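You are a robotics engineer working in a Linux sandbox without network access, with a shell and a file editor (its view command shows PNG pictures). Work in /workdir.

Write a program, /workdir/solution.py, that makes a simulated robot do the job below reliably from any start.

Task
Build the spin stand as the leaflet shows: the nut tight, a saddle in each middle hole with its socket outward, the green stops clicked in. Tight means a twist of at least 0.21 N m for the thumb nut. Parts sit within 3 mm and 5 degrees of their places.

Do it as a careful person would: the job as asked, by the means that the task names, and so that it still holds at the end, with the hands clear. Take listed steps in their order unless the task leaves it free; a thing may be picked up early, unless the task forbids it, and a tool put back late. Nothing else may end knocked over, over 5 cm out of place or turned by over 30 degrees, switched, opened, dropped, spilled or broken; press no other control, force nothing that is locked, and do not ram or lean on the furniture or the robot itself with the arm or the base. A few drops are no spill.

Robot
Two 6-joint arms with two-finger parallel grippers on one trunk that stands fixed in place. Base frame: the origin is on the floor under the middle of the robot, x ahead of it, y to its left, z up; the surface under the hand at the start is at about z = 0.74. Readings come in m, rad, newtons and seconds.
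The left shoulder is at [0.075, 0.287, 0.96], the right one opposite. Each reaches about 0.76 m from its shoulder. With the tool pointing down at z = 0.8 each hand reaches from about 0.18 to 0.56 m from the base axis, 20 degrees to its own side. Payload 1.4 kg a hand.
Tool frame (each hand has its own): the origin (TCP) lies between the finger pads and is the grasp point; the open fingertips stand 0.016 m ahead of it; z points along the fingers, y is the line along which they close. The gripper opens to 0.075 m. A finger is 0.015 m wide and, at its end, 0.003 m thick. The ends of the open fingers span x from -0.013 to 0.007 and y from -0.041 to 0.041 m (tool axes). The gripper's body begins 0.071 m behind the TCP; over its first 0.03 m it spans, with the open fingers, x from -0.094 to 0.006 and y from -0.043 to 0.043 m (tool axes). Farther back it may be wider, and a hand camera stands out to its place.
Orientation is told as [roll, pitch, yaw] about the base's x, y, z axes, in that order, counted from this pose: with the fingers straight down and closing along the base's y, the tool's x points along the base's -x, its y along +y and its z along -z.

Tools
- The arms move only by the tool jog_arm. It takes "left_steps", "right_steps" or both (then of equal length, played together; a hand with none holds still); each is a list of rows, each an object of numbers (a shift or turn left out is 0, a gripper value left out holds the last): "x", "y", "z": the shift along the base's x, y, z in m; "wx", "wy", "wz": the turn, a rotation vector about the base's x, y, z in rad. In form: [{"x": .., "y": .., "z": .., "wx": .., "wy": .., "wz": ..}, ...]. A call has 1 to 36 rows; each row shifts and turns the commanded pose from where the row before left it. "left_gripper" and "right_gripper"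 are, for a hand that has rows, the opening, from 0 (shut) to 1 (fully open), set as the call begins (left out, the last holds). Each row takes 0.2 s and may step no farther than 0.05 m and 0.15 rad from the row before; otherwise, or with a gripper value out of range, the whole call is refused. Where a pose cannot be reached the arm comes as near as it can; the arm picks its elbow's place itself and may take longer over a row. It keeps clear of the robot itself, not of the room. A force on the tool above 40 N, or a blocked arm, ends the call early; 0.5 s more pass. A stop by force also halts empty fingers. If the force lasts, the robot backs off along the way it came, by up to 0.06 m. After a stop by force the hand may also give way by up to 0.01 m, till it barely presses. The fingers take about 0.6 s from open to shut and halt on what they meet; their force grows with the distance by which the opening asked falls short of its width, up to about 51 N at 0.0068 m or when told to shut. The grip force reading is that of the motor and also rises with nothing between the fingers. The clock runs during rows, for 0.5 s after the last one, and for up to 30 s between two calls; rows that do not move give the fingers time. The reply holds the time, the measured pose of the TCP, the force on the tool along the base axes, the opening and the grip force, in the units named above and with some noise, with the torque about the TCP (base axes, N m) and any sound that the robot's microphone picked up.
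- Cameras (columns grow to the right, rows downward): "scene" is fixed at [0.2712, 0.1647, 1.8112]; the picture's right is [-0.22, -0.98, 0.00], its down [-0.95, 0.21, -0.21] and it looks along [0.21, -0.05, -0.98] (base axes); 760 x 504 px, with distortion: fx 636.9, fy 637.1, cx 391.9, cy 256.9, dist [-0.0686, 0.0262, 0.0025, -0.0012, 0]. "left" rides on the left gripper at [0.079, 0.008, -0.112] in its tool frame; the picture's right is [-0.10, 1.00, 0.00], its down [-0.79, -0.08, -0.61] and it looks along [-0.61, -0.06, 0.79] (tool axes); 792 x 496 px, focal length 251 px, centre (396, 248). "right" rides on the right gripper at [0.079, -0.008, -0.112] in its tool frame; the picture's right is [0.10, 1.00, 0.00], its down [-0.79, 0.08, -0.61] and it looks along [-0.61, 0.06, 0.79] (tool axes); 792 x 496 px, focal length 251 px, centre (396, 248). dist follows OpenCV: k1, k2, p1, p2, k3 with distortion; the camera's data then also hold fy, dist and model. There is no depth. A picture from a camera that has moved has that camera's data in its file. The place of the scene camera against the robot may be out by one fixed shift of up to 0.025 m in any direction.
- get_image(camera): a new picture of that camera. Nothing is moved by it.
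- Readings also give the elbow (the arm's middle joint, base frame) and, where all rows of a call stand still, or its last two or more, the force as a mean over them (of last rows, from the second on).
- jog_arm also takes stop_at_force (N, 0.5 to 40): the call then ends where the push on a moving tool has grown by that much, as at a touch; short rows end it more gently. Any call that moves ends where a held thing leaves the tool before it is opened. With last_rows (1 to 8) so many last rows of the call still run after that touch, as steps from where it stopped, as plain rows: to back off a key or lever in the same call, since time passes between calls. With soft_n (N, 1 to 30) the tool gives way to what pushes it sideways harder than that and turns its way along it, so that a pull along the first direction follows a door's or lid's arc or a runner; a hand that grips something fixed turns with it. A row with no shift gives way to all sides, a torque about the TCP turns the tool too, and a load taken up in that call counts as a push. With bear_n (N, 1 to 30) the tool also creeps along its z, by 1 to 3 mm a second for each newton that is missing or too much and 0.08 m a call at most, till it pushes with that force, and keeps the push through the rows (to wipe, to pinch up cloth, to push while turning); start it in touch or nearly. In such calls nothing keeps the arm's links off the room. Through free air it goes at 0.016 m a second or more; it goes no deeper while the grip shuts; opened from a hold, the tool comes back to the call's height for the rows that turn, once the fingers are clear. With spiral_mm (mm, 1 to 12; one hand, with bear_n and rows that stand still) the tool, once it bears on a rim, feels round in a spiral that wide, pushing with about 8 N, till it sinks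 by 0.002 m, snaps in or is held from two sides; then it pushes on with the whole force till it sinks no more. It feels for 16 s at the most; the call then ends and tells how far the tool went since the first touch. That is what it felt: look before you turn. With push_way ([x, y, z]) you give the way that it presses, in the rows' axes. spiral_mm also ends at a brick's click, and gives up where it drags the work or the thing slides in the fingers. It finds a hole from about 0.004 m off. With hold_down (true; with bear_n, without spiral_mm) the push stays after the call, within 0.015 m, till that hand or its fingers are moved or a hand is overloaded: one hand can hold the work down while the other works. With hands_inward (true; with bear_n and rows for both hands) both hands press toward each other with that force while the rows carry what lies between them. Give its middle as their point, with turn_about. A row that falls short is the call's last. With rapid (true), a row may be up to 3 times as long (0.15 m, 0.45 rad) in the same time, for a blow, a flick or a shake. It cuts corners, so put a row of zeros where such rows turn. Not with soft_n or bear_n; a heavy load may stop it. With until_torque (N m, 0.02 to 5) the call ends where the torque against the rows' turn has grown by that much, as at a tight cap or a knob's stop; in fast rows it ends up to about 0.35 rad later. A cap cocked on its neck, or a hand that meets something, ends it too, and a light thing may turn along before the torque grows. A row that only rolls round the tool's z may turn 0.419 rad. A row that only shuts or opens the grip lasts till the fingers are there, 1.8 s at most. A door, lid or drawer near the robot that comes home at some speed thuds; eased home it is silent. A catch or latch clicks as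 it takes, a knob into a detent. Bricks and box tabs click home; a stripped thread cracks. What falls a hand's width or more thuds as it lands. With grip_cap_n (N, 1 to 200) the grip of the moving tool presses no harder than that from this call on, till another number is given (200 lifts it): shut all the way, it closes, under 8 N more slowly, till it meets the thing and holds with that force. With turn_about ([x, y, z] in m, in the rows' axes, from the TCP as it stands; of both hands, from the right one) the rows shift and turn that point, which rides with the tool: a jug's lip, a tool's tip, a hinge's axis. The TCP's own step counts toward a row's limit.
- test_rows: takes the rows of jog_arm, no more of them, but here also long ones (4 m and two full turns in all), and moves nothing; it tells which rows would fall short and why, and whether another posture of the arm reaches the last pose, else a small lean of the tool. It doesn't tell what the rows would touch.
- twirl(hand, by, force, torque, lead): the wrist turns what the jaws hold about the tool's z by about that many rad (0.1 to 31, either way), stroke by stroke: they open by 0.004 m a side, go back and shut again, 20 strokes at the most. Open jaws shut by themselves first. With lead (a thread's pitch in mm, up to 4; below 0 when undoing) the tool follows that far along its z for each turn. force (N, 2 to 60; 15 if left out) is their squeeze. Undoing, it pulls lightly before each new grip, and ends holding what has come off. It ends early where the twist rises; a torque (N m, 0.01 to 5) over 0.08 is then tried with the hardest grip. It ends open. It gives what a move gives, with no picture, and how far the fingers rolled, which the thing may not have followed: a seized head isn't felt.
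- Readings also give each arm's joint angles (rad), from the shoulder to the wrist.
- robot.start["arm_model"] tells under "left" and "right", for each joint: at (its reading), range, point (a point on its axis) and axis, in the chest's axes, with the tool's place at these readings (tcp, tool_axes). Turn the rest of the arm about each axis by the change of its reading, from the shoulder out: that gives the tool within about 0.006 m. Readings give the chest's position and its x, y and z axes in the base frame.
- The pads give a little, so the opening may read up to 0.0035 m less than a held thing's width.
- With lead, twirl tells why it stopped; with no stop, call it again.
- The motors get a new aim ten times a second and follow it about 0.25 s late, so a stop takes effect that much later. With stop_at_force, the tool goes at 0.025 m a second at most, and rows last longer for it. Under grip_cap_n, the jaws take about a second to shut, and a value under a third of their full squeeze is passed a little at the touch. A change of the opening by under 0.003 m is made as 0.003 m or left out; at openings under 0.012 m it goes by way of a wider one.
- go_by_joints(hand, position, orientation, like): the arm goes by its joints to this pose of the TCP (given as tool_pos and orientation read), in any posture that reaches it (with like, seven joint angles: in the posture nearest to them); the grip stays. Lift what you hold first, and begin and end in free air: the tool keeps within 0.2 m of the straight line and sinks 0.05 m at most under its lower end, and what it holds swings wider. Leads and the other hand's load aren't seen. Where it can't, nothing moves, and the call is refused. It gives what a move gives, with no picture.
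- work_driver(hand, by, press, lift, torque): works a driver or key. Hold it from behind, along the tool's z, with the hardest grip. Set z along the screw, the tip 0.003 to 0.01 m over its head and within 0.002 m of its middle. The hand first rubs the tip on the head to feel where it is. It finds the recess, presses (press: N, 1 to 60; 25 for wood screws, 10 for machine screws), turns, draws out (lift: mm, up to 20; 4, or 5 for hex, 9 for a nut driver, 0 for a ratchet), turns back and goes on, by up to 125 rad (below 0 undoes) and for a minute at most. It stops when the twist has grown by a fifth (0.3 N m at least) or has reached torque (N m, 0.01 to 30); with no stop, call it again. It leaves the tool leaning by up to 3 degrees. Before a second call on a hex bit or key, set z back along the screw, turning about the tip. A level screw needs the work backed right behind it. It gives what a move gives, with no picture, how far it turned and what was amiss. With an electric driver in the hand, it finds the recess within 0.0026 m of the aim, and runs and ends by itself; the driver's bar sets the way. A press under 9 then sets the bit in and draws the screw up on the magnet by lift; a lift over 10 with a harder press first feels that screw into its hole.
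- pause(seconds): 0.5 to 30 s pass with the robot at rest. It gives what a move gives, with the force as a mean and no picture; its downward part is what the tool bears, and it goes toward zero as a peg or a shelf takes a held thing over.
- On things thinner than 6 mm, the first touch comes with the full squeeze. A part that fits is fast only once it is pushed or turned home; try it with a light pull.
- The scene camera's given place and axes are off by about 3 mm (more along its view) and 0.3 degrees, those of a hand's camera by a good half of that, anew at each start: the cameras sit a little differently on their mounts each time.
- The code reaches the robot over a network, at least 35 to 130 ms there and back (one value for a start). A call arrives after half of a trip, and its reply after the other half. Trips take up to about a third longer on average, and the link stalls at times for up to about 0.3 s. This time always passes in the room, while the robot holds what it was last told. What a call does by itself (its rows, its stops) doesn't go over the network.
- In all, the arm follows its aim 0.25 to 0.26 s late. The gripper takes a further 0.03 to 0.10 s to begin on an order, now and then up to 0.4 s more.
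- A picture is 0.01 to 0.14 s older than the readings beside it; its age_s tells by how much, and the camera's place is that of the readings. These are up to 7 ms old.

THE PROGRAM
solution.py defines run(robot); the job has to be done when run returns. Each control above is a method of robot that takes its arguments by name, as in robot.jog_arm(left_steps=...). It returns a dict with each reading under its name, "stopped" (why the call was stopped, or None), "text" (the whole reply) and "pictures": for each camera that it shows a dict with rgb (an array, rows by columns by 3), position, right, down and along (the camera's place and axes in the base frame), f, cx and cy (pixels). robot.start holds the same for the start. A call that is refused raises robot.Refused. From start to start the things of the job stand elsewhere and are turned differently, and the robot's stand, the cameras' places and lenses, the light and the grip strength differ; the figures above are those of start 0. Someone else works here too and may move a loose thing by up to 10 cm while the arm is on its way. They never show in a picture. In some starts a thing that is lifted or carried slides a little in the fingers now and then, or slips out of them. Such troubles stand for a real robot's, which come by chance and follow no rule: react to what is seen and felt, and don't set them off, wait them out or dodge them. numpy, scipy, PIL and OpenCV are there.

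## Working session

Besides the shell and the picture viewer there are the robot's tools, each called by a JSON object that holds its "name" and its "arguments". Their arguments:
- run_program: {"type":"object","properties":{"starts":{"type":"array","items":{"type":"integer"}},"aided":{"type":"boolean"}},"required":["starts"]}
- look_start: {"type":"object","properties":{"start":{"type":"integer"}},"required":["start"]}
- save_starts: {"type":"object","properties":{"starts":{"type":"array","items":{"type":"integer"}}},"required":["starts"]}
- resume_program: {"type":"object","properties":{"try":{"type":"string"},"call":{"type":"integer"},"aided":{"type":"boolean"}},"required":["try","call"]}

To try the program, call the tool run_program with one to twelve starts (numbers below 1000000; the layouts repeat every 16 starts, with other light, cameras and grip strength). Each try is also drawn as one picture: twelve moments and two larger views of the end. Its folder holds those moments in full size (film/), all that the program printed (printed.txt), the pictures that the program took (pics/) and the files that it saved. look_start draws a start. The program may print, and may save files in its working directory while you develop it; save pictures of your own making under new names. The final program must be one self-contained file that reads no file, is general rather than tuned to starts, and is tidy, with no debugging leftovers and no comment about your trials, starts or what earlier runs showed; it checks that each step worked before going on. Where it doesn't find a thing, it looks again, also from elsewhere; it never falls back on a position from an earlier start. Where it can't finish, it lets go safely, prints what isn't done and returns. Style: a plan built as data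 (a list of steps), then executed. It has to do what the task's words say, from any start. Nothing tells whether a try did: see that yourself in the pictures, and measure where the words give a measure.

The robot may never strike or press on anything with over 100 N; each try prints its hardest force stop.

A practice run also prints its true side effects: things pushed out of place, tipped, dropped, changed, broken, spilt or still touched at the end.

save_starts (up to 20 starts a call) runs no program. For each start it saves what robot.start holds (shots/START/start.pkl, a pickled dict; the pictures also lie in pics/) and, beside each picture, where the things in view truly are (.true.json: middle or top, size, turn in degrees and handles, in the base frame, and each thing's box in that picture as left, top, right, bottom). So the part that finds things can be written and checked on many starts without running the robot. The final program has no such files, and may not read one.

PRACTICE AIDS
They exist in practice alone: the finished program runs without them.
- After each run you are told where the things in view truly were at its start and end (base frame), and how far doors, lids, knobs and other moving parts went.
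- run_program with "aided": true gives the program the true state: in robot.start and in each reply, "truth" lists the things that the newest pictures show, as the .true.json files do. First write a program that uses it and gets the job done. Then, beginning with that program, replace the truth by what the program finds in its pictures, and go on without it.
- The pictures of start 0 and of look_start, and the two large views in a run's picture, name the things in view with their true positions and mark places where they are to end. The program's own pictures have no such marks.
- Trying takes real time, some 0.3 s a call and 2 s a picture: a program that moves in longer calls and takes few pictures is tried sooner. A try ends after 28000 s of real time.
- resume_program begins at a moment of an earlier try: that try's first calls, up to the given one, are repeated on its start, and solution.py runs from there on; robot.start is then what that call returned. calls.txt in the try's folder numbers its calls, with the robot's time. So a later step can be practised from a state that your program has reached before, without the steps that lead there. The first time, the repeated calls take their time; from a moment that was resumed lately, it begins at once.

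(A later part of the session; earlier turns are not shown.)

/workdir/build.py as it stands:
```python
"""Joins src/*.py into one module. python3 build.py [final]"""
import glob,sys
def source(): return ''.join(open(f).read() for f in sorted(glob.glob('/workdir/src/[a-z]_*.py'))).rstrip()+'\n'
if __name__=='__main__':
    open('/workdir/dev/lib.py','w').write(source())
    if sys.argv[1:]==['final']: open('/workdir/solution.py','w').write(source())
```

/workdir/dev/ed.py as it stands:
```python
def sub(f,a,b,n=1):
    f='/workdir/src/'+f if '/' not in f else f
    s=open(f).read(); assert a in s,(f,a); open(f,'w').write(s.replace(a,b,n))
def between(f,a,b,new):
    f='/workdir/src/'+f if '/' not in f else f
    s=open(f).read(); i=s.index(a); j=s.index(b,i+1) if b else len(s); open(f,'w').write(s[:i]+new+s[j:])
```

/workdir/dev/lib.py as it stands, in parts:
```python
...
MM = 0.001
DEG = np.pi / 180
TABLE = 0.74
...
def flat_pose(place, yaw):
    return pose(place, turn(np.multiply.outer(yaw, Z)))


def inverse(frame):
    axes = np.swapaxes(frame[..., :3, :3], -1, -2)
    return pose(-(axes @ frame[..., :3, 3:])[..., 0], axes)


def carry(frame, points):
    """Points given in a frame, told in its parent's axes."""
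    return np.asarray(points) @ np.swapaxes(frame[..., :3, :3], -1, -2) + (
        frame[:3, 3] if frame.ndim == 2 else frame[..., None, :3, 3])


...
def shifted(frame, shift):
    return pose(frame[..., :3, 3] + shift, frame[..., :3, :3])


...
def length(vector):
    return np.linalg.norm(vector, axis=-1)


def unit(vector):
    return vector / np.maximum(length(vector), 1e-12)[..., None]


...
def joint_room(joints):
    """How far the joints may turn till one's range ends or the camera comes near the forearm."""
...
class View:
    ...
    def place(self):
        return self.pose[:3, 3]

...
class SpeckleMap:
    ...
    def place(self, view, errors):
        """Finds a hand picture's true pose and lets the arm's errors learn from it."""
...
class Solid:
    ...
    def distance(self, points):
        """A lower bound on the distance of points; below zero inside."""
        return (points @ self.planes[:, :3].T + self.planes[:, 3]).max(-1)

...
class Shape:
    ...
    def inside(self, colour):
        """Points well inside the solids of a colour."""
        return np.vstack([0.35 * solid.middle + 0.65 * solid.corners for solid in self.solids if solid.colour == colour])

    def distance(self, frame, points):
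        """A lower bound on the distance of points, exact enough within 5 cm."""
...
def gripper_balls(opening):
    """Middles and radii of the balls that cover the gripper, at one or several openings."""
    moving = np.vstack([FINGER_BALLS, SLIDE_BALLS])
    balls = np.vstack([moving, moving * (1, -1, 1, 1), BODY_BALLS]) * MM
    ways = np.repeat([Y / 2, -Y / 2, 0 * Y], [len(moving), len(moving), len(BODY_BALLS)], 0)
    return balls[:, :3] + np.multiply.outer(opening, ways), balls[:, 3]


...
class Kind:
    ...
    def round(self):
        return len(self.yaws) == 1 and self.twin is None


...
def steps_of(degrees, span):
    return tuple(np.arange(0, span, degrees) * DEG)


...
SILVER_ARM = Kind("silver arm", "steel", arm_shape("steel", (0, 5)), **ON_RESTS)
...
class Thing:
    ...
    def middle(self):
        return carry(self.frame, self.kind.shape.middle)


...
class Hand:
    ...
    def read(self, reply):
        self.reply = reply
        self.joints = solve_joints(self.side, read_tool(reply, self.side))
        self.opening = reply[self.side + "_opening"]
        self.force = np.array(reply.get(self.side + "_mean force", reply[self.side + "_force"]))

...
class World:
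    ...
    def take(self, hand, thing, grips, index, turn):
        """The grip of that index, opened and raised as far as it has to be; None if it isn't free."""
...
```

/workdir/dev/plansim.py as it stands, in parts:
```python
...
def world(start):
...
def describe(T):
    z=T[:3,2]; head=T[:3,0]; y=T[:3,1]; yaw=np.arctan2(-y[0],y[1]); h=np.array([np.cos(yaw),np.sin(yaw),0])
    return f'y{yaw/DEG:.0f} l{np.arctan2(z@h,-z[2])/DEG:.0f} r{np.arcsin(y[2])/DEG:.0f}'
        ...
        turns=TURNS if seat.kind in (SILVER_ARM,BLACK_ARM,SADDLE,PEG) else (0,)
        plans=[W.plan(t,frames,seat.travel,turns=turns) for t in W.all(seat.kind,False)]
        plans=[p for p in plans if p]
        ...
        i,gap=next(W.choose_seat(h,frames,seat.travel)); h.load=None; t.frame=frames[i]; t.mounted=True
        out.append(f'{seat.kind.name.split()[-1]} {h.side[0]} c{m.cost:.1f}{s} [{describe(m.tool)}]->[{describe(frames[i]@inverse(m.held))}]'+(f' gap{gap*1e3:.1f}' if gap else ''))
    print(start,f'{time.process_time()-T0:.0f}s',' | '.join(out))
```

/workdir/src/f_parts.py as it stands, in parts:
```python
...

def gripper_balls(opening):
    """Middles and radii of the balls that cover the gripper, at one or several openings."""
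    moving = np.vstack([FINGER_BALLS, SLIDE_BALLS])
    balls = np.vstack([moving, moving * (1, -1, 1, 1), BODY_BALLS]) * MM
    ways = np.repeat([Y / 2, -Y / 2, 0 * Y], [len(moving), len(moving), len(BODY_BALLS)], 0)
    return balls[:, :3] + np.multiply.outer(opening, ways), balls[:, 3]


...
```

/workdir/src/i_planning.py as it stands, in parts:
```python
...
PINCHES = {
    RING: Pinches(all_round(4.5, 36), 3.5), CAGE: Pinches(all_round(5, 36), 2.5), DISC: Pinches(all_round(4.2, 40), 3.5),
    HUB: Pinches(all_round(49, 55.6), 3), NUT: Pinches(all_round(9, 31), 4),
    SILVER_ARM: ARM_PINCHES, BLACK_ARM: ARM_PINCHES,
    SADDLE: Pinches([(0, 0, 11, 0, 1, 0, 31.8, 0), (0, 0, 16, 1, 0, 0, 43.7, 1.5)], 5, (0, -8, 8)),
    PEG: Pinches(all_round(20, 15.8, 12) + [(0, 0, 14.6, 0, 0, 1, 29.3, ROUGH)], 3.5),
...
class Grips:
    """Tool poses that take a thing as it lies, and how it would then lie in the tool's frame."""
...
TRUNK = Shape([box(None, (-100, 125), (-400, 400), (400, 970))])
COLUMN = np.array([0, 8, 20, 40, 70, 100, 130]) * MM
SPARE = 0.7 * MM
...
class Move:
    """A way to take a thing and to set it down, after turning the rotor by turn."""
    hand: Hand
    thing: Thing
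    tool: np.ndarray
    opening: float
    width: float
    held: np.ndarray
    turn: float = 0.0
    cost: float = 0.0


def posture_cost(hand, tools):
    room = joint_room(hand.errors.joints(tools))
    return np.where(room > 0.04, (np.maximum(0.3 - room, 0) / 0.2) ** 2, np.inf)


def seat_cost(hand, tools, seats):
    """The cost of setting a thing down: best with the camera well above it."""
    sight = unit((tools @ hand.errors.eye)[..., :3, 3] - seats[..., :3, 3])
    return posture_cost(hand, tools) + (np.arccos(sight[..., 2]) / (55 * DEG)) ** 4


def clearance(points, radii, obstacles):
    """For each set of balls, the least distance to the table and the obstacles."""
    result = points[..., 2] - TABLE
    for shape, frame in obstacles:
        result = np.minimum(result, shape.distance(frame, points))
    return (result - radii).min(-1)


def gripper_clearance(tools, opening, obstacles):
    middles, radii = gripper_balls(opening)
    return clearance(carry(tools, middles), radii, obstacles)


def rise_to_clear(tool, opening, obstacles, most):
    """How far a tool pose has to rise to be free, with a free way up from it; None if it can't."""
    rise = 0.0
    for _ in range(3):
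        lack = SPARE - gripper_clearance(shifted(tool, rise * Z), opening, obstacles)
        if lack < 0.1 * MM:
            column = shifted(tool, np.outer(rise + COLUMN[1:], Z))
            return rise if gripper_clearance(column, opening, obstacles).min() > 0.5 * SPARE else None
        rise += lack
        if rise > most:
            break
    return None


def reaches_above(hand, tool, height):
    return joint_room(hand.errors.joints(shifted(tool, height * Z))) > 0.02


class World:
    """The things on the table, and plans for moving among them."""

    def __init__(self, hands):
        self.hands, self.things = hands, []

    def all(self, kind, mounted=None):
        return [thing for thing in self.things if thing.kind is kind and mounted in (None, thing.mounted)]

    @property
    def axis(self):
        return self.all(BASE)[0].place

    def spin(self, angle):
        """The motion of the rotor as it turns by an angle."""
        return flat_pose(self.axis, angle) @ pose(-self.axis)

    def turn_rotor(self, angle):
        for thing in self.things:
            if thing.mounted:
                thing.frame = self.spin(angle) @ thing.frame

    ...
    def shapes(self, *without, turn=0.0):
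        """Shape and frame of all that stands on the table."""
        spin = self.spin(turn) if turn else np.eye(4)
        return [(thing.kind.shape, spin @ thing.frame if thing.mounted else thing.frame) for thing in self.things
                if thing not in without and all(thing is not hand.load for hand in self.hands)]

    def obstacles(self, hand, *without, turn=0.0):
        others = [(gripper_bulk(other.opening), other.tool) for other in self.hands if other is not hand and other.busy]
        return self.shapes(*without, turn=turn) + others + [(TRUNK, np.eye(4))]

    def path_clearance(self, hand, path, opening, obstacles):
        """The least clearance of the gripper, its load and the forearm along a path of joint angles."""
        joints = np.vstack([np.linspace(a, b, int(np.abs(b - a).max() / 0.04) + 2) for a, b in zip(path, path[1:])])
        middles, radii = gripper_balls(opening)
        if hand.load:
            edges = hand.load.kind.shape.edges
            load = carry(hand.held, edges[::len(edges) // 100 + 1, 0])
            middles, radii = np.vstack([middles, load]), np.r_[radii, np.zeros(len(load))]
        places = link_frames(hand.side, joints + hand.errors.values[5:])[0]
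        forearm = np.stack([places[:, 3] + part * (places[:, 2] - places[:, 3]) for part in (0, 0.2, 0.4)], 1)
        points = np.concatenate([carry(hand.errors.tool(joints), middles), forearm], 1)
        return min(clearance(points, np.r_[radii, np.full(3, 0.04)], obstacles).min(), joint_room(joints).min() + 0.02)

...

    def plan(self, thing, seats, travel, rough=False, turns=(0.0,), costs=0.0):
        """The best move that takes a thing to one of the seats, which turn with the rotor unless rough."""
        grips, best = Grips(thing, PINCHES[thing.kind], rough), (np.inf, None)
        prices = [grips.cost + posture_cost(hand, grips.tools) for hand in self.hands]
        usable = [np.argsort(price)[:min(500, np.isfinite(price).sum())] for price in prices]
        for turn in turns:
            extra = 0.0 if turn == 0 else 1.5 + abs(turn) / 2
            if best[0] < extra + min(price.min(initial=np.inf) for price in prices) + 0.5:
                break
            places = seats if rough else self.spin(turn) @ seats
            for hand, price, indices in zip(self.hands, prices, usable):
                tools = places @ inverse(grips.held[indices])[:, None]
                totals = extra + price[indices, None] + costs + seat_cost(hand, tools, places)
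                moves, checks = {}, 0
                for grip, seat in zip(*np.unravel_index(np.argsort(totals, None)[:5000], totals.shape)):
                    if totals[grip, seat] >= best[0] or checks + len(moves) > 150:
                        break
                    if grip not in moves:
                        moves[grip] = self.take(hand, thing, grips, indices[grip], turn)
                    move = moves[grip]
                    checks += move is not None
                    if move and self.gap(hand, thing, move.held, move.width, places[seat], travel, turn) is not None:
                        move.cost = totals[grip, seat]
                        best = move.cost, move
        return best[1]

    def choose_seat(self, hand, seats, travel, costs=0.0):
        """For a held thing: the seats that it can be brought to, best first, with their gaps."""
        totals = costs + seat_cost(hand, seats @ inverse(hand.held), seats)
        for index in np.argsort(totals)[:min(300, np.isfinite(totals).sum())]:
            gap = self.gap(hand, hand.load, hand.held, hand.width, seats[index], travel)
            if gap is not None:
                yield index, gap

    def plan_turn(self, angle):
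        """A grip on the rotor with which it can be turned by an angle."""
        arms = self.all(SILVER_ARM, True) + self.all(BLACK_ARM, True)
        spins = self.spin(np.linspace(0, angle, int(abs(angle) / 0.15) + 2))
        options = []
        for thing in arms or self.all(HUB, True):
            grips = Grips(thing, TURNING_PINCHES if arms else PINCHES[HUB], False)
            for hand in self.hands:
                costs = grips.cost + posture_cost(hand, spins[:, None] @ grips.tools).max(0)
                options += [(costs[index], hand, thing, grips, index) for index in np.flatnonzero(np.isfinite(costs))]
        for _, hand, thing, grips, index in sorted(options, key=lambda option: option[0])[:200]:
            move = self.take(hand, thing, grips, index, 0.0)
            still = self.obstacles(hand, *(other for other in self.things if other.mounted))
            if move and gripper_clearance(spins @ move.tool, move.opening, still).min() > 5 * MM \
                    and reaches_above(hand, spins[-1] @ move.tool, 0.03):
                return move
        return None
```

```bash
cd /workdir; python3 - <<'E'
import sys; sys.path.insert(0,'dev')
from ed import *
between('i_planning.py','def seat_cost','def reaches_above','''def seat_cost(hand, tools, seats):
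    """The cost of setting a thing down: best with the camera well above it, and the fingers steep."""
    sight = unit((tools @ hand.errors.eye)[..., :3, 3] - seats[..., :3, 3])
    return (posture_cost(hand, tools) + (np.arccos(np.clip(sight[..., 2], -1, 1)) / (55 * DEG)) ** 4
            + (np.arccos(np.clip(-tools[..., 2, 2], -1, 1)) / (60 * DEG)) ** 4)


def distances(points, obstacles):
    """How far points are from the table and the obstacles."""
    result = points[..., 2] - TABLE
    for shape, frame in obstacles:
        result = np.minimum(result, shape.distance(frame, points))
    return result


def gripper_clearance(tools, opening, obstacles):
    middles, radii = gripper_balls(opening)
    return (distances(carry(tools, middles), obstacles) - radii).min(-1)


def rise_to_clear(tool, opening, obstacles, most):
    """How far a tool pose has to rise to be free, with a free way up from it; None if it can't."""
    middles, radii = gripper_balls(opening)
    points = carry(tool, middles)
    room = distances(points, obstacles) - radii
    if room.min() + most < SPARE:
        return None
    rises, near = np.arange(0, max(most, 0) + 1e-6, 0.5 * MM), room < most + SPARE
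    free = (distances(points[near] + np.outer(rises, Z)[:, None], obstacles) - radii[near] >= SPARE).all(-1)
    if not free.any():
        return None
    rise = rises[free.argmax()]
    column = shifted(tool, np.outer(rise + COLUMN, Z))
    return rise if gripper_clearance(column, opening, obstacles).min() > 0.5 * SPARE else None


''')
sub('i_planning.py','COLUMN = np.array([0, 8,','COLUMN = np.array([8,')
sub('i_planning.py','''        return min(clearance(points, np.r_[radii, np.full(3, 0.04)], obstacles).min(), joint_room(joints).min() + 0.02)''',
'''        room = distances(points, obstacles) - np.r_[radii, np.full(3, 0.04)]
        return min(room.min(), joint_room(joints).min() + 0.02)''')
sub('i_planning.py','''    def choose_seat(self''','''    def spots(self, thing, lying):
        """Poses on the bare table at which a thing would lie well clear of all others."""
        places = np.array([(x, y, TABLE) for x in np.arange(0.27, 0.62, 0.03) for y in np.arange(-0.54, 0.55, 0.03)])
        yaws = np.array(steps_of(20, 360) if len(thing.kind.yaws) > 1 else steps_of(60, 360))
        frames = (flat_pose(places[:, None], yaws) @ lying).reshape(-1, 4, 4)
        points = carry(frames, thing.kind.shape.inside(thing.kind.colour)[::3] / 0.65 - thing.kind.shape.middle * 0.54)
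        room = np.min([shape.distance(frame, points) for shape, frame in self.shapes(thing)], (0, 2))
        room = np.minimum(room, np.minimum(length(points[..., :2] - self.axis[:2]).min(-1) - self.sweep(), points[..., 0].min(-1) - 0.22))
        return frames[room > 20 * MM], (np.maximum(60 * MM - room, 0)[room > 20 * MM] / (30 * MM)) ** 2

    def sweep(self):
        """The radius within which the rotor may stand in the way."""
        return 0.15 if self.all(SILVER_ARM, True) else 0.07

    def plan_aside(self, thing, seats, turns):
        """A move that lays a thing where it can be taken well to one of the seats: move, spots and their costs."""
        lying = thing.kind.poses[-1]
        spots, costs = self.spots(thing, lying)
        grips = Grips(Thing(thing.kind, lying), PINCHES[thing.kind], False)
        places = np.concatenate([self.spin(turn) @ seats[::len(seats) // 40 + 1] for turn in turns[:5]])
        onward = np.full(len(spots), np.inf)
        for hand in self.hands:
            chosen = np.argsort(grips.cost)[:600:3]
            prices = grips.cost[chosen] + seat_cost(hand, places @ inverse(grips.held[chosen])[:, None], places).min(-1)
            for index in np.argsort(prices)[:40:4]:
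                onward = np.minimum(onward, prices[index] + posture_cost(hand, spots @ inverse(grips.held[chosen[index]])))
        best = np.argsort(costs + 2 * onward)[:600:2]
        spots, costs = spots[best], (costs + 2 * onward)[best]
        return self.plan(thing, spots, 10 * MM, rough=True, costs=costs), spots, costs

    def choose_seat(self''')
E
python3 - <<'E'
s=open('/workdir/dev/plansim.py').read()
a=s.index("        plans=[W.plan(t,frames"); b=s.index("        s=''")
s=s[:a]+'''        for attempt in range(3):
            plans=[W.plan(t,frames,seat.travel,turns=turns) for t in W.all(seat.kind,False)]
            plans=[p for p in plans if p]
            if plans and min(p.cost for p in plans)<5 or attempt==2: break
            t=W.all(seat.kind,False)[0]; m,spots,costs=W.plan_aside(t,frames,turns)
            if not m: out.append(f'{seat.kind.name}: NOASIDE {t.place.round(3)} {len(spots)} {costs[:1]}'); break
            h=m.hand; h.load,h.held,h.width=t,m.held,m.width
            i,gap=next(W.choose_seat(h,spots,10*MM,costs)); h.load=None; old=t.middle; t.frame=spots[i]
            out.append(f'ASIDE {old[:2].round(2)}>{t.middle[:2].round(2)} {h.side[0]} c{m.cost:.1f} [{describe(m.tool)}]')
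        if not plans:
            t=W.all(seat.kind,False)[0]; out.append(f'{seat.kind.name}: NONE {t.place.round(3)}'); t.frame=frames[0]; t.mounted=True; continue
        m=min(plans,key=lambda p:p.cost); h=m.hand; t=m.thing
'''+s[b:]
s=s.replace("out.append(f'{seat.kind.name.split()[-1]} {h","if m.cost>2.5 or m.turn or gap>3*MM: out.append(f'{seat.kind.name.split()[-1]} {h")
open('/workdir/dev/plansim.py','w').write(s)
E
python3 build.py; cd dev; python3 plansim.py 0 1 2 3 4 5 6 7 > ../tmp/p1.txt & python3 plansim.py 8 9 10 11 12 13 14 15 >../tmp/p2.txt; wait; cat ../tmp/p1.txt ../tmp/p2.txt
```

```text
0 25s ring r c0.3 [y110 l-12 r0]->[y150 l-12 r0] gap3.5 | cage r c0.6 [y140 l-12 r0]->[y150 l-12 r0] gap3.5 | arm r c2.9 T30 [y-90 l-12 r14]->[y160 l-12 r0] | disc r c0.4 [y-90 l-16 r0]->[y-70 l-16 r0] gap4.0 | saddle l c2.6 T-90 [y12 l8 r0]->[y-110 l8 r0] | stop r c3.6 [y-109 l20 r-6]->[y166 l-70 r0] gap3.5 | green stop: NOASIDE [ 0.39  -0.089  0.748] 300 [2.4369] | green stop: NONE [ 0.39  -0.089  0.748]
1 31s cage l c1.0 [y84 l-28 r0]->[y-130 l-28 r0] gap4.0 | disc r c2.8 [y90 l36 r0]->[y50 l36 r0] gap4.5 | nut r c2.6 [y-64 l36 r0]->[y50 l36 r0] | ASIDE [0.34 0.16]>[ 0.3  -0.18] r c3.3 [y152 l-24 r-6] | green stop: NOASIDE [ 0.667 -0.217  0.748] 300 [2.4367] | green stop: NONE [ 0.667 -0.217  0.748]
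2 15s cage l c0.9 [y-30 l20 r0]->[y60 l20 r0] gap4.0 | arm r c2.8 [y85 l29 r-14]->[y30 l28 r0] | disc l c1.9 [y-50 l28 r0]->[y60 l28 r0] gap4.5 | green stop: NOASIDE [0.569 0.142 0.748] 300 [2.4371] | green stop: NONE [0.569 0.142 0.748] | green stop: NOASIDE [0.566 0.109 0.748] 300 [2.4371] | green stop: NONE [0.566 0.109 0.748]
3 4s ring r c0.3 [y110 l-12 r0]->[y150 l-12 r0] gap3.5 | cage r c0.6 [y140 l-12 r0]->[y150 l-12 r0] gap3.5 | disc r c0.4 [y120 l-16 r0]->[y-70 l-16 r0] gap4.0 | stop l c2.2 [y-110 l20 r-6]->[y-154 l-70 r0] gap3.5 | stop r c3.3 T-30 [y-16 l28 r-6]->[y-84 l-62 r0] gap0.5
4 15s cage r c1.2 [y30 l24 r0]->[y50 l24 r0] gap4.0 | arm r c2.6 [y90 l21 r-20]->[y20 l20 r0] | disc r c1.5 [y-90 l-32 r0]->[y-70 l-32 r0] gap5.0 | stop r c3.7 T60 [y-92 l28 r6]->[y164 l-62 r0] | ASIDE [0.29 0.11]>[ 0.33 -0.12] r c3.1 [y134 l-20 r-6]
5 9s ring l c0.9 [y-150 l-20 r0]->[y-120 l-20 r0] gap4.0 | cage r c2.2 [y24 l32 r0]->[y50 l32 r0] gap4.5 | ASIDE [ 0.71 -0.07]>[0.33 0.39] r c14.7 [y54 l52 r-7] | disc r c2.8 [y60 l36 r0]->[y60 l36 r0] gap4.5 | saddle l c3.5 T-120 [y-27 l20 r-8]->[y0 l20 r0] | ASIDE [ 0.43 -0.24]>[ 0.3  -0.12] r c2.6 [y61 l-0 r-6] | ASIDE [ 0.4  -0.08]>[ 0.33 -0.27] r c2.6 [y-6 l-0 r6] | stop l c3.0 [y-100 l44 r6]->[y104 l-46 r-0]
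6 7s cage r c1.2 [y20 l24 r0]->[y50 l24 r0] gap4.0 | arm r c2.6 [y90 l21 r-20]->[y20 l20 r0] | disc r c1.5 [y-90 l-32 r0]->[y-70 l-32 r0] gap5.0 | saddle l c3.1 T120 [y-8 l12 r8]->[y-40 l12 r0] | stop r c3.0 T-30 [y-13 l36 r-6]->[y-74 l-54 r0] | ASIDE [ 0.53 -0.22]>[ 0.42 -0.39] r c2.6 [y-59 l0 r-6] | stop r c3.2 T60 [y60 l40 r6]->[y164 l-50 r0] | ASIDE [ 0.67 -0.  ]>[ 0.36 -0.24] r c10.6 [y17 l48 r6]
7 51s ring r c0.3 [y110 l-12 r0]->[y150 l-12 r0] gap3.5 | cage r c0.6 [y140 l-12 r0]->[y150 l-12 r0] gap3.5 | silver arm: NOASIDE [0.671 0.259 0.74 ] 300 [0.0662] | silver arm: NONE [0.671 0.259 0.74 ] | disc r c0.4 [y-80 l-16 r0]->[y-70 l-16 r0] gap4.0 | saddle l c2.4 T-60 [y-89 l-8 r0]->[y70 l-8 r0] | ASIDE [ 0.38 -0.26]>[ 0.39 -0.51] r c2.8 [y0 l-4 r-6] | ASIDE [ 0.39 -0.14]>[0.3  0.27] l c3.0 [y-151 l-4 r6] | ASIDE [0.58 0.05]>[0.51 0.33] l c3.5 [y84 l-20 r-6] | stop l c3.0 T-30 [y80 l40 r-6]->[y96 l-50 r-0]
8 5s cage r c0.2 [y130 l-8 r0]->[y130 l-8 r0] gap3.5 | disc r c0.2 [y-80 l0 r0]->[y140 l0 r0] gap3.5 | saddle l c2.2 T60 [y1 l0 r0]->[y60 l0 r0] | ASIDE [ 0.7  -0.24]>[0.33 0.21] r c11.5 [y0 l40 r-0] | stop r c3.0 T30 [y100 l40 r6]->[y-76 l-50 r0] | ASIDE [ 0.36 -0.39]>[ 0.42 -0.54] r c2.6 [y-50 l-0 r-6]
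9 35s ring l c0.9 [y-150 l-20 r0]->[y70 l-20 r0] gap4.0 | cage r c2.2 [y30 l32 r0]->[y50 l32 r0] gap4.5 | ASIDE [ 0.68 -0.13]>[0.3  0.03] r c3.5 [y-94 l-0 r26] | disc r c2.8 [y60 l36 r0]->[y60 l36 r0] gap4.5 | saddle l c3.7 T120 [y4 l8 r-8]->[y100 l8 r0] | stop r c2.3 [y54 l20 r6]->[y164 l-70 r-0] gap3.5 | stop r c3.1 T-30 [y85 l32 r6]->[y144 l-58 r-0] gap1.0 | ASIDE [ 0.56 -0.24]>[ 0.33 -0.18] r c2.6 [y-64 l-0 r6] | green stop: NOASIDE [ 0.48  -0.007  0.748] 300 [2.4369] | green stop: NONE [ 0.48  -0.007  0.748]
10 8s ring r c0.3 [y110 l-12 r0]->[y150 l-12 r0] gap3.5 | cage r c0.6 [y140 l-12 r0]->[y150 l-12 r0] gap3.5 | arm r c2.9 T30 [y-95 l-16 r14]->[y150 l-16 r0] | disc r c0.4 [y-90 l-16 r0]->[y-70 l-16 r0] gap4.0 | saddle l c1.9 T-30 [y45 l0 r0]->[y-60 l0 r0] | stop l c3.1 [y-144 l16 r-6]->[y86 l-74 r-0] gap3.0 | ASIDE [ 0.4  -0.12]>[ 0.39 -0.54] r c2.6 [y-13 l-0 r-6] | ASIDE [ 0.42 -0.3 ]>[ 0.57 -0.48] r c2.6 [y-27 l0 r-6]
11 32s disc r c0.2 [y-90 l0 r0]->[y-50 l0 r0] gap3.5 | saddle l c2.3 T60 [y13 l0 r0]->[y80 l0 r0] | stop r c3.0 T30 [y103 l40 r6]->[y-86 l-50 r0] | stop r c3.1 [y-123 l24 r-6]->[y146 l-66 r-0] gap1.5 | ASIDE [ 0.4  -0.22]>[ 0.45 -0.45] r c2.6 [y-10 l-0 r6] | ASIDE [ 0.57 -0.1 ]>[ 0.54 -0.42] r c2.9 [y-75 l-4 r6]
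12 7s cage r c1.2 [y19 l24 r0]->[y10 l24 r0] gap4.0 | arm l c2.9 [y-90 l13 r26]->[y-30 l12 r0] gap0.5 | arm r c3.0 [y90 l13 r-26]->[y60 l12 r0] gap0.5 | disc r c0.8 [y-100 l-20 r0]->[y-80 l-20 r0] gap4.5 | saddle l c1.9 T-30 [y-98 l-4 r0]->[y-150 l-4 r0] | saddle l c2.4 T60 [y55 l-12 r0]->[y90 l-12 r0] | saddle l c2.8 T90 [y-13 l16 r0]->[y-90 l16 r0] | stop r c2.0 [y-20 l24 r-6]->[y-74 l-66 r0] gap4.0 | stop r c3.2 T60 [y-38 l40 r6]->[y154 l-50 r-0] | ASIDE [ 0.37 -0.27]>[ 0.33 -0.18] r c2.6 [y-19 l-0 r-6] | stop l c3.0 T30 [y-140 l40 r6]->[y84 l-50 r0]
13 17s cage l c0.9 [y-30 l20 r0]->[y-60 l20 r0] gap4.0 | silver arm: NOASIDE [0.68  0.268 0.74 ] 300 [0.0647] | silver arm: NONE [0.68  0.268 0.74 ] | disc l c2.2 [y-10 l32 r0]->[y20 l32 r0] gap4.5 | saddle l c2.6 T90 [y-4 l12 r0]->[y-90 l12 r0] | green stop: NOASIDE [0.579 0.087 0.748] 300 [2.438] | green stop: NONE [0.579 0.087 0.748] | ASIDE [0.69 0.01]>[ 0.3  -0.06] l c13.5 [y-43 l52 r6]
14 12s ring r c0.3 [y110 l-12 r0]->[y150 l-12 r0] gap3.5 | cage r c0.4 [y138 l-12 r0]->[y150 l-12 r0] gap3.5 | disc r c0.4 [y-90 l-16 r0]->[y-70 l-16 r0] gap4.0 | saddle l c2.2 T60 [y-63 l0 r0]->[y-100 l0 r0] | ASIDE [0.58 0.06]>[ 0.3  -0.15] l c3.2 [y80 l-12 r-8] | stop r c5.0 T60 [y36 l20 r6]->[y164 l-70 r0] gap3.5 | ASIDE [ 0.66 -0.22]>[ 0.33 -0.27] r c8.1 [y-29 l32 r6]
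15 4s ring r c0.3 [y80 l-12 r0]->[y150 l-12 r0] gap3.5 | cage r c0.6 [y140 l-12 r0]->[y150 l-12 r0] gap3.5 | disc r c0.4 [y-90 l-16 r0]->[y-70 l-16 r0] gap4.0 | saddle l c2.5 T90 [y22 l0 r0]->[y80 l0 r0] | stop r c3.1 T-30 [y77 l32 r6]->[y154 l-58 r0] | stop l c4.4 [y48 l16 r-6]->[y-144 l-74 r0] gap3.0 | ASIDE [ 0.48 -0.25]>[ 0.3  -0.18] r c2.6 [y-44 l-0 r-6] | ASIDE [ 0.69 -0.15]>[ 0.51 -0.36] r c7.1 [y31 l40 r-6]
```

```bash
cd /workdir/dev; cat > ../tmp/t1.py <<'E'
import sys; sys.path.insert(0,'/workdir/dev')
from plansim import *
for start,k in ((7,SILVER_ARM),(13,SILVER_ARM),(5,BLACK_ARM)):
    W=world(start); t=W.all(k)[0]; g=Grips(t,PINCHES[k],True)
    for h in W.hands:
        price=g.cost+posture_cost(h,g.tools); idx=np.argsort(price)[:np.isfinite(price).sum()]
        print(start,h.side,len(idx)); n=0
        for r,i in enumerate(idx[:1500]):
            m=W.take(h,t,g,i,0)
            if m: n+=1
            if m and n<4 or r<3:
                mid,rad=gripper_balls(g.width[i]+0.012); P=carry(g.tools[i],mid)
                print('  ',r,bool(m),f'c{price[i]:.1f}',describe(g.tools[i]),f'x{carry(inverse(t.frame),g.tools[i][:3,3])[0]*1e3:.0f} give{g.give[i]*1e3:.1f}',f'table {(P[:,2]-TABLE-rad).min()*1e3:.1f}',[f'{o.kind.name[:4]} {(o.kind.shape.distance(o.frame,P)-rad).min()*1e3:.1f}' for o in W.things if (o.kind.shape.distance(o.frame,P)-rad).min()<0.004])
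        print('  ok',n)
E
python3 ../tmp/t1.py
```

```text
7 left 2750
   0 False c1.3 y95 l4 r-20 x38 give2.7 table -5.7 ['silv 3.4']
   1 False c1.3 y-85 l17 r20 x40 give2.7 table -6.3 ['silv 3.2']
   2 False c1.3 y95 l9 r-20 x38 give2.7 table -5.9 ['silv 3.8']
   528 True c3.5 y-61 l44 r7 x-33 give5.2 table -2.7 ['silv 1.0']
   538 True c3.6 y-61 l44 r7 x43 give5.2 table -2.7 ['silv 1.0']
   555 True c3.7 y-61 l40 r7 x-34 give5.2 table -2.7 ['silv 0.9']
  ok 68
7 right 0
  ok 0
13 left 2207
   0 False c2.1 y92 l9 r-26 x-38 give1.7 table -7.5 ['silv 3.1']
   1 False c2.1 y-88 l9 r26 x-38 give1.7 table -7.5 ['silv 3.1']
   2 False c2.1 y92 l9 r-26 x38 give1.7 table -7.5 ['jig 3.7', 'silv 3.1']
   415 True c4.0 y-64 l48 r7 x33 give5.2 table -2.7 ['leaf 3.3', 'silv 0.9']
   474 True c4.3 y-64 l48 r7 x45 give5.2 table -2.7 ['jig 3.4', 'leaf 3.0', 'silv 0.9']
   671 True c5.2 y116 l-32 r-7 x33 give5.2 table -3.0 ['jig 2.1', 'leaf 3.8', 'silv -1.9']
  ok 31
13 right 0
  ok 0
5 left 1
   0 False c17.4 y-56 l55 r26 x-74 give1.7 table -8.2 ['jig -2.2', 'blac -1.8']
  ok 0
5 right 93
   0 False c4.0 y77 l51 r-26 x44 give1.7 table -8.2 ['jig -1.3', 'blac 1.8']
   1 False c4.2 y77 l47 r-26 x43 give1.7 table -8.2 ['jig -0.8', 'blac 1.6']
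   2 False c4.2 y77 l55 r-26 x44 give1.7 table -8.2 ['jig -2.2', 'blac 2.1']
   29 True c8.0 y54 l52 r-7 x55 give5.2 table -2.7 ['jig 1.2', 'blac -1.9']
   30 True c8.1 y54 l52 r-7 x43 give5.2 table -2.7 ['jig 1.2', 'blac -1.9']
   79 True c14.2 y54 l52 r-7 x75 give5.2 table -2.7 ['jig 1.2', 'blac -1.9']
  ok 3
```

```bash
cd /workdir; python3 - <<'E'
import sys; sys.path.insert(0,'dev')
from ed import *
sub('i_planning.py','''def rise_to_clear(''','''def outer_balls(count=36):
    """The indices of some of the gripper's balls that lie far apart, the fingertips first."""
    middles = gripper_balls(0.04)[0]
    chosen = list(np.flatnonzero((middles[:, 2] > 13 * MM) & (np.abs(middles[:, 1]) > 0.021) & (np.abs(middles[:, 0] - MM) > 4 * MM)))
    while len(chosen) < count:
        chosen.append(length(middles[:, None] - middles[chosen]).min(-1).argmax())
    return chosen


OUTER_BALLS = outer_balls()


def may_clear(tools, openings, obstacles, most):
    """A quick first check of many tool poses: whether rising by most might set them free."""
    middles, radii = gripper_balls(openings, OUTER_BALLS)
    return (distances(carry(tools, middles), obstacles) - radii).min(-1, initial=1) + most > SPARE


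def rise_to_clear(''')
sub('f_parts.py','''def gripper_balls(opening):''','''def gripper_balls(opening, chosen=slice(None)):''')
sub('f_parts.py','''    return balls[:, :3] + np.multiply.outer(opening, ways), balls[:, 3]''','''    return balls[chosen, :3] + np.multiply.outer(opening, ways[chosen]), balls[chosen, 3]''')
between('i_planning.py','    def plan(self','    def spots(','''    def plan(self, thing, seats, travel, turns=(0.0,), costs=0.0, rough=False):
        """The best move that takes a thing to one of the seats, which turn with the rotor unless rough."""
        grips, best = Grips(thing, PINCHES[thing.kind], rough), Move(None, thing, cost=np.inf)
        for hand in self.hands:
            prices = grips.cost + posture_cost(hand, grips.tools)
            usable = np.argsort(prices)[:np.isfinite(prices).sum()]
            still = self.obstacles(hand, thing, *self.rotor)
            usable = usable[may_clear(grips.tools[usable], grips.width[usable] + 6 * MM, still, grips.give[usable])][:600]
            for turn in turns:
                extra = 0.0 if turn == 0 else 1.5 + abs(turn) / 2
                obstacles, places = self.obstacles(hand, thing, turn=turn), seats if rough else self.spin(turn) @ seats
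                chosen = usable[extra + prices[usable] + np.min(costs) < best.cost - 0.3]
                chosen = chosen[may_clear(grips.tools[chosen], grips.width[chosen] + 6 * MM, obstacles, grips.give[chosen])][:250]
                tools = places @ inverse(grips.held[chosen])[:, None]
                totals = extra + prices[chosen, None] + costs + seat_cost(hand, tools, places)
                order = np.argsort(totals, None)[:min(1500, (totals < best.cost).sum())]
                grip, seat = np.unravel_index(order, totals.shape)
                free = may_clear(tools[grip, seat], grips.width[chosen[grip]] + 7 * MM, obstacles, 5 * MM)
                moves, checks = {}, 0
                for row, column in zip(grip[free], seat[free]):
                    if row not in moves:
                        moves[row] = self.take(hand, thing, grips, chosen[row], turn)
                    move = moves[row]
                    if move and self.gap(hand, thing, move.held, move.width, places[column], travel, turn) is not None:
                        best, move.cost = move, totals[row, column]
                    checks += move is not None
                    if best is move or checks + len(moves) > 60:
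                        break
        return best

''')
sub('i_planning.py','''    tool: np.ndarray
    opening: float
    width: float
    held: np.ndarray
''','''    tool: np.ndarray = None
    opening: float = None
    width: float = None
    held: np.ndarray = None
''')
sub('i_planning.py','''    def spin(self, angle):''','''    @property
    def rotor(self):
        return [thing for thing in self.things if thing.mounted]

    def spin(self, angle):''')
sub('i_planning.py','''        for thing in self.things:
            if thing.mounted:
                thing.frame = self.spin(angle) @ thing.frame''','''        for thing in self.rotor:
            thing.frame = self.spin(angle) @ thing.frame''')
sub('i_planning.py','self.obstacles(hand, *(other for other in self.things if other.mounted))','self.obstacles(hand, *self.rotor)')
sub('i_planning.py','self.plan(thing, spots, 10 * MM, rough=True, costs=costs)','self.plan(thing, spots, 10 * MM, turns, costs, rough=True)')
sub('dev/plansim.py','plans=[p for p in plans if p]','plans=[p for p in plans if p.hand]')
sub('dev/plansim.py','if not m: out','if not m.hand: out')
sub('dev/plansim.py',"            h=m.hand; h.load,h.held,h.width=t,m.held,m.width\n            i,gap=next(W.choose_seat(h,spots","            W.turn_rotor(m.turn); frames=W.spin(m.turn)@frames; h=m.hand; h.load,h.held,h.width=t,m.held,m.width\n            i,gap=next(W.choose_seat(h,spots")
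sub('dev/plansim.py',"c{m.cost:.1f} [{describe(m.tool)}]')","c{m.cost:.1f} T{m.turn/DEG:.0f} [{describe(m.tool)}]')")
sub('dev/plansim.py',"m.cost>2.5 or m.turn or gap>3*MM","m.cost>3.6")
E
python3 build.py; cd dev; python3 plansim.py 0 1 2 3 4 5 6 7 > ../tmp/p1.txt & python3 plansim.py 8 9 10 11 12 13 14 15 >../tmp/p2.txt; wait; cat ../tmp/p1.txt ../tmp/p2.txt
```

```text
0 11s ASIDE [ 0.4  -0.08]>[0.48 0.48] l c2.8 T0 [y-133 l-4 r6]
1 9s ASIDE [0.34 0.16]>[ 0.3  -0.18] r c3.3 T0 [y152 l-24 r-6] | ASIDE [ 0.66 -0.2 ]>[ 0.33 -0.03] r c9.8 T0 [y11 l32 r0]
2 9s ASIDE [0.58 0.15]>[0.33 0.54] l c11.0 T-60 [y65 l4 r-6] | ASIDE [0.57 0.1 ]>[0.45 0.45] l c10.8 T30 [y-139 l-12 r0]
3 7s 
4 8s stop r c3.7 T60 [y-92 l28 r6]->[y164 l-62 r0] | ASIDE [0.29 0.11]>[ 0.33 -0.12] r c3.1 T0 [y134 l-20 r-6]
5 9s ASIDE [ 0.71 -0.07]>[0.33 0.39] r c14.7 T0 [y54 l52 r-7] | ASIDE [ 0.43 -0.24]>[ 0.3  -0.12] r c2.6 T0 [y61 l-0 r-6] | ASIDE [ 0.4  -0.08]>[0.51 0.54] l c2.7 T0 [y-6 l8 r-6]
6 10s ASIDE [ 0.53 -0.22]>[ 0.42 -0.39] r c2.6 T0 [y-59 l0 r-6] | ASIDE [ 0.67 -0.  ]>[ 0.36 -0.24] r c10.6 T0 [y17 l48 r6]
7 21s ASIDE [0.67 0.26]>[0.48 0.54] l c4.3 T0 [y119 l-24 r-7] | ASIDE [ 0.38 -0.26]>[ 0.51 -0.33] r c2.8 T0 [y0 l-4 r-6] | ASIDE [ 0.39 -0.14]>[ 0.36 -0.51] r c2.6 T0 [y29 l0 r6] | ASIDE [0.58 0.05]>[0.45 0.51] l c8.8 T0 [y-96 l48 r6]
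8 7s ASIDE [ 0.7  -0.24]>[0.33 0.21] r c11.5 T0 [y0 l40 r-0] | ASIDE [ 0.36 -0.39]>[ 0.33 -0.51] r c2.6 T0 [y-50 l-0 r-6]
9 15s ASIDE [ 0.68 -0.13]>[0.3  0.03] r c3.6 T0 [y-94 l-18 r26] | saddle l c3.7 T120 [y4 l8 r-8]->[y100 l8 r0] | ASIDE [ 0.56 -0.24]>[ 0.33 -0.18] r c2.6 T0 [y-64 l-0 r6] | ASIDE [0.47 0.  ]>[ 0.33 -0.09] r c4.7 T-30 [y-42 l-16 r6]
10 8s ASIDE [ 0.4  -0.12]>[ 0.39 -0.54] r c2.6 T0 [y-13 l-0 r-6] | ASIDE [ 0.42 -0.3 ]>[ 0.57 -0.48] r c2.6 T0 [y-27 l0 r-6]
11 11s ASIDE [ 0.4  -0.22]>[ 0.45 -0.45] r c2.6 T0 [y-10 l-0 r6] | ASIDE [ 0.57 -0.1 ]>[ 0.54 -0.42] r c2.9 T0 [y-75 l-4 r6]
12 7s stop r c3.8 T30 [y-20 l24 r-6]->[y156 l-66 r0] gap1.5 | ASIDE [ 0.37 -0.27]>[ 0.36 -0.21] r c2.6 T0 [y-19 l-0 r-6]
13 9s ASIDE [0.68 0.27]>[0.42 0.51] l c5.4 T0 [y116 l-32 r-7] | ASIDE [0.56 0.09]>[0.54 0.51] l c11.2 T-60 [y36 l8 r-6] | ASIDE [0.69 0.01]>[0.3 0. ] l c13.5 T0 [y-43 l52 r6]
14 10s ASIDE [0.58 0.06]>[ 0.3  -0.15] l c3.2 T0 [y80 l-12 r-8] | stop r c5.0 T60 [y36 l20 r6]->[y164 l-70 r0] gap3.5 | ASIDE [ 0.66 -0.22]>[ 0.33 -0.27] r c8.1 T0 [y-29 l32 r6]
15 9s stop l c4.4 [y48 l16 r-6]->[y96 l-74 r0] gap3.0 | ASIDE [ 0.48 -0.25]>[ 0.3  -0.21] r c2.6 T0 [y-44 l-0 r-6] | ASIDE [ 0.69 -0.15]>[ 0.51 -0.36] r c7.1 T0 [y31 l40 r-6]
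```

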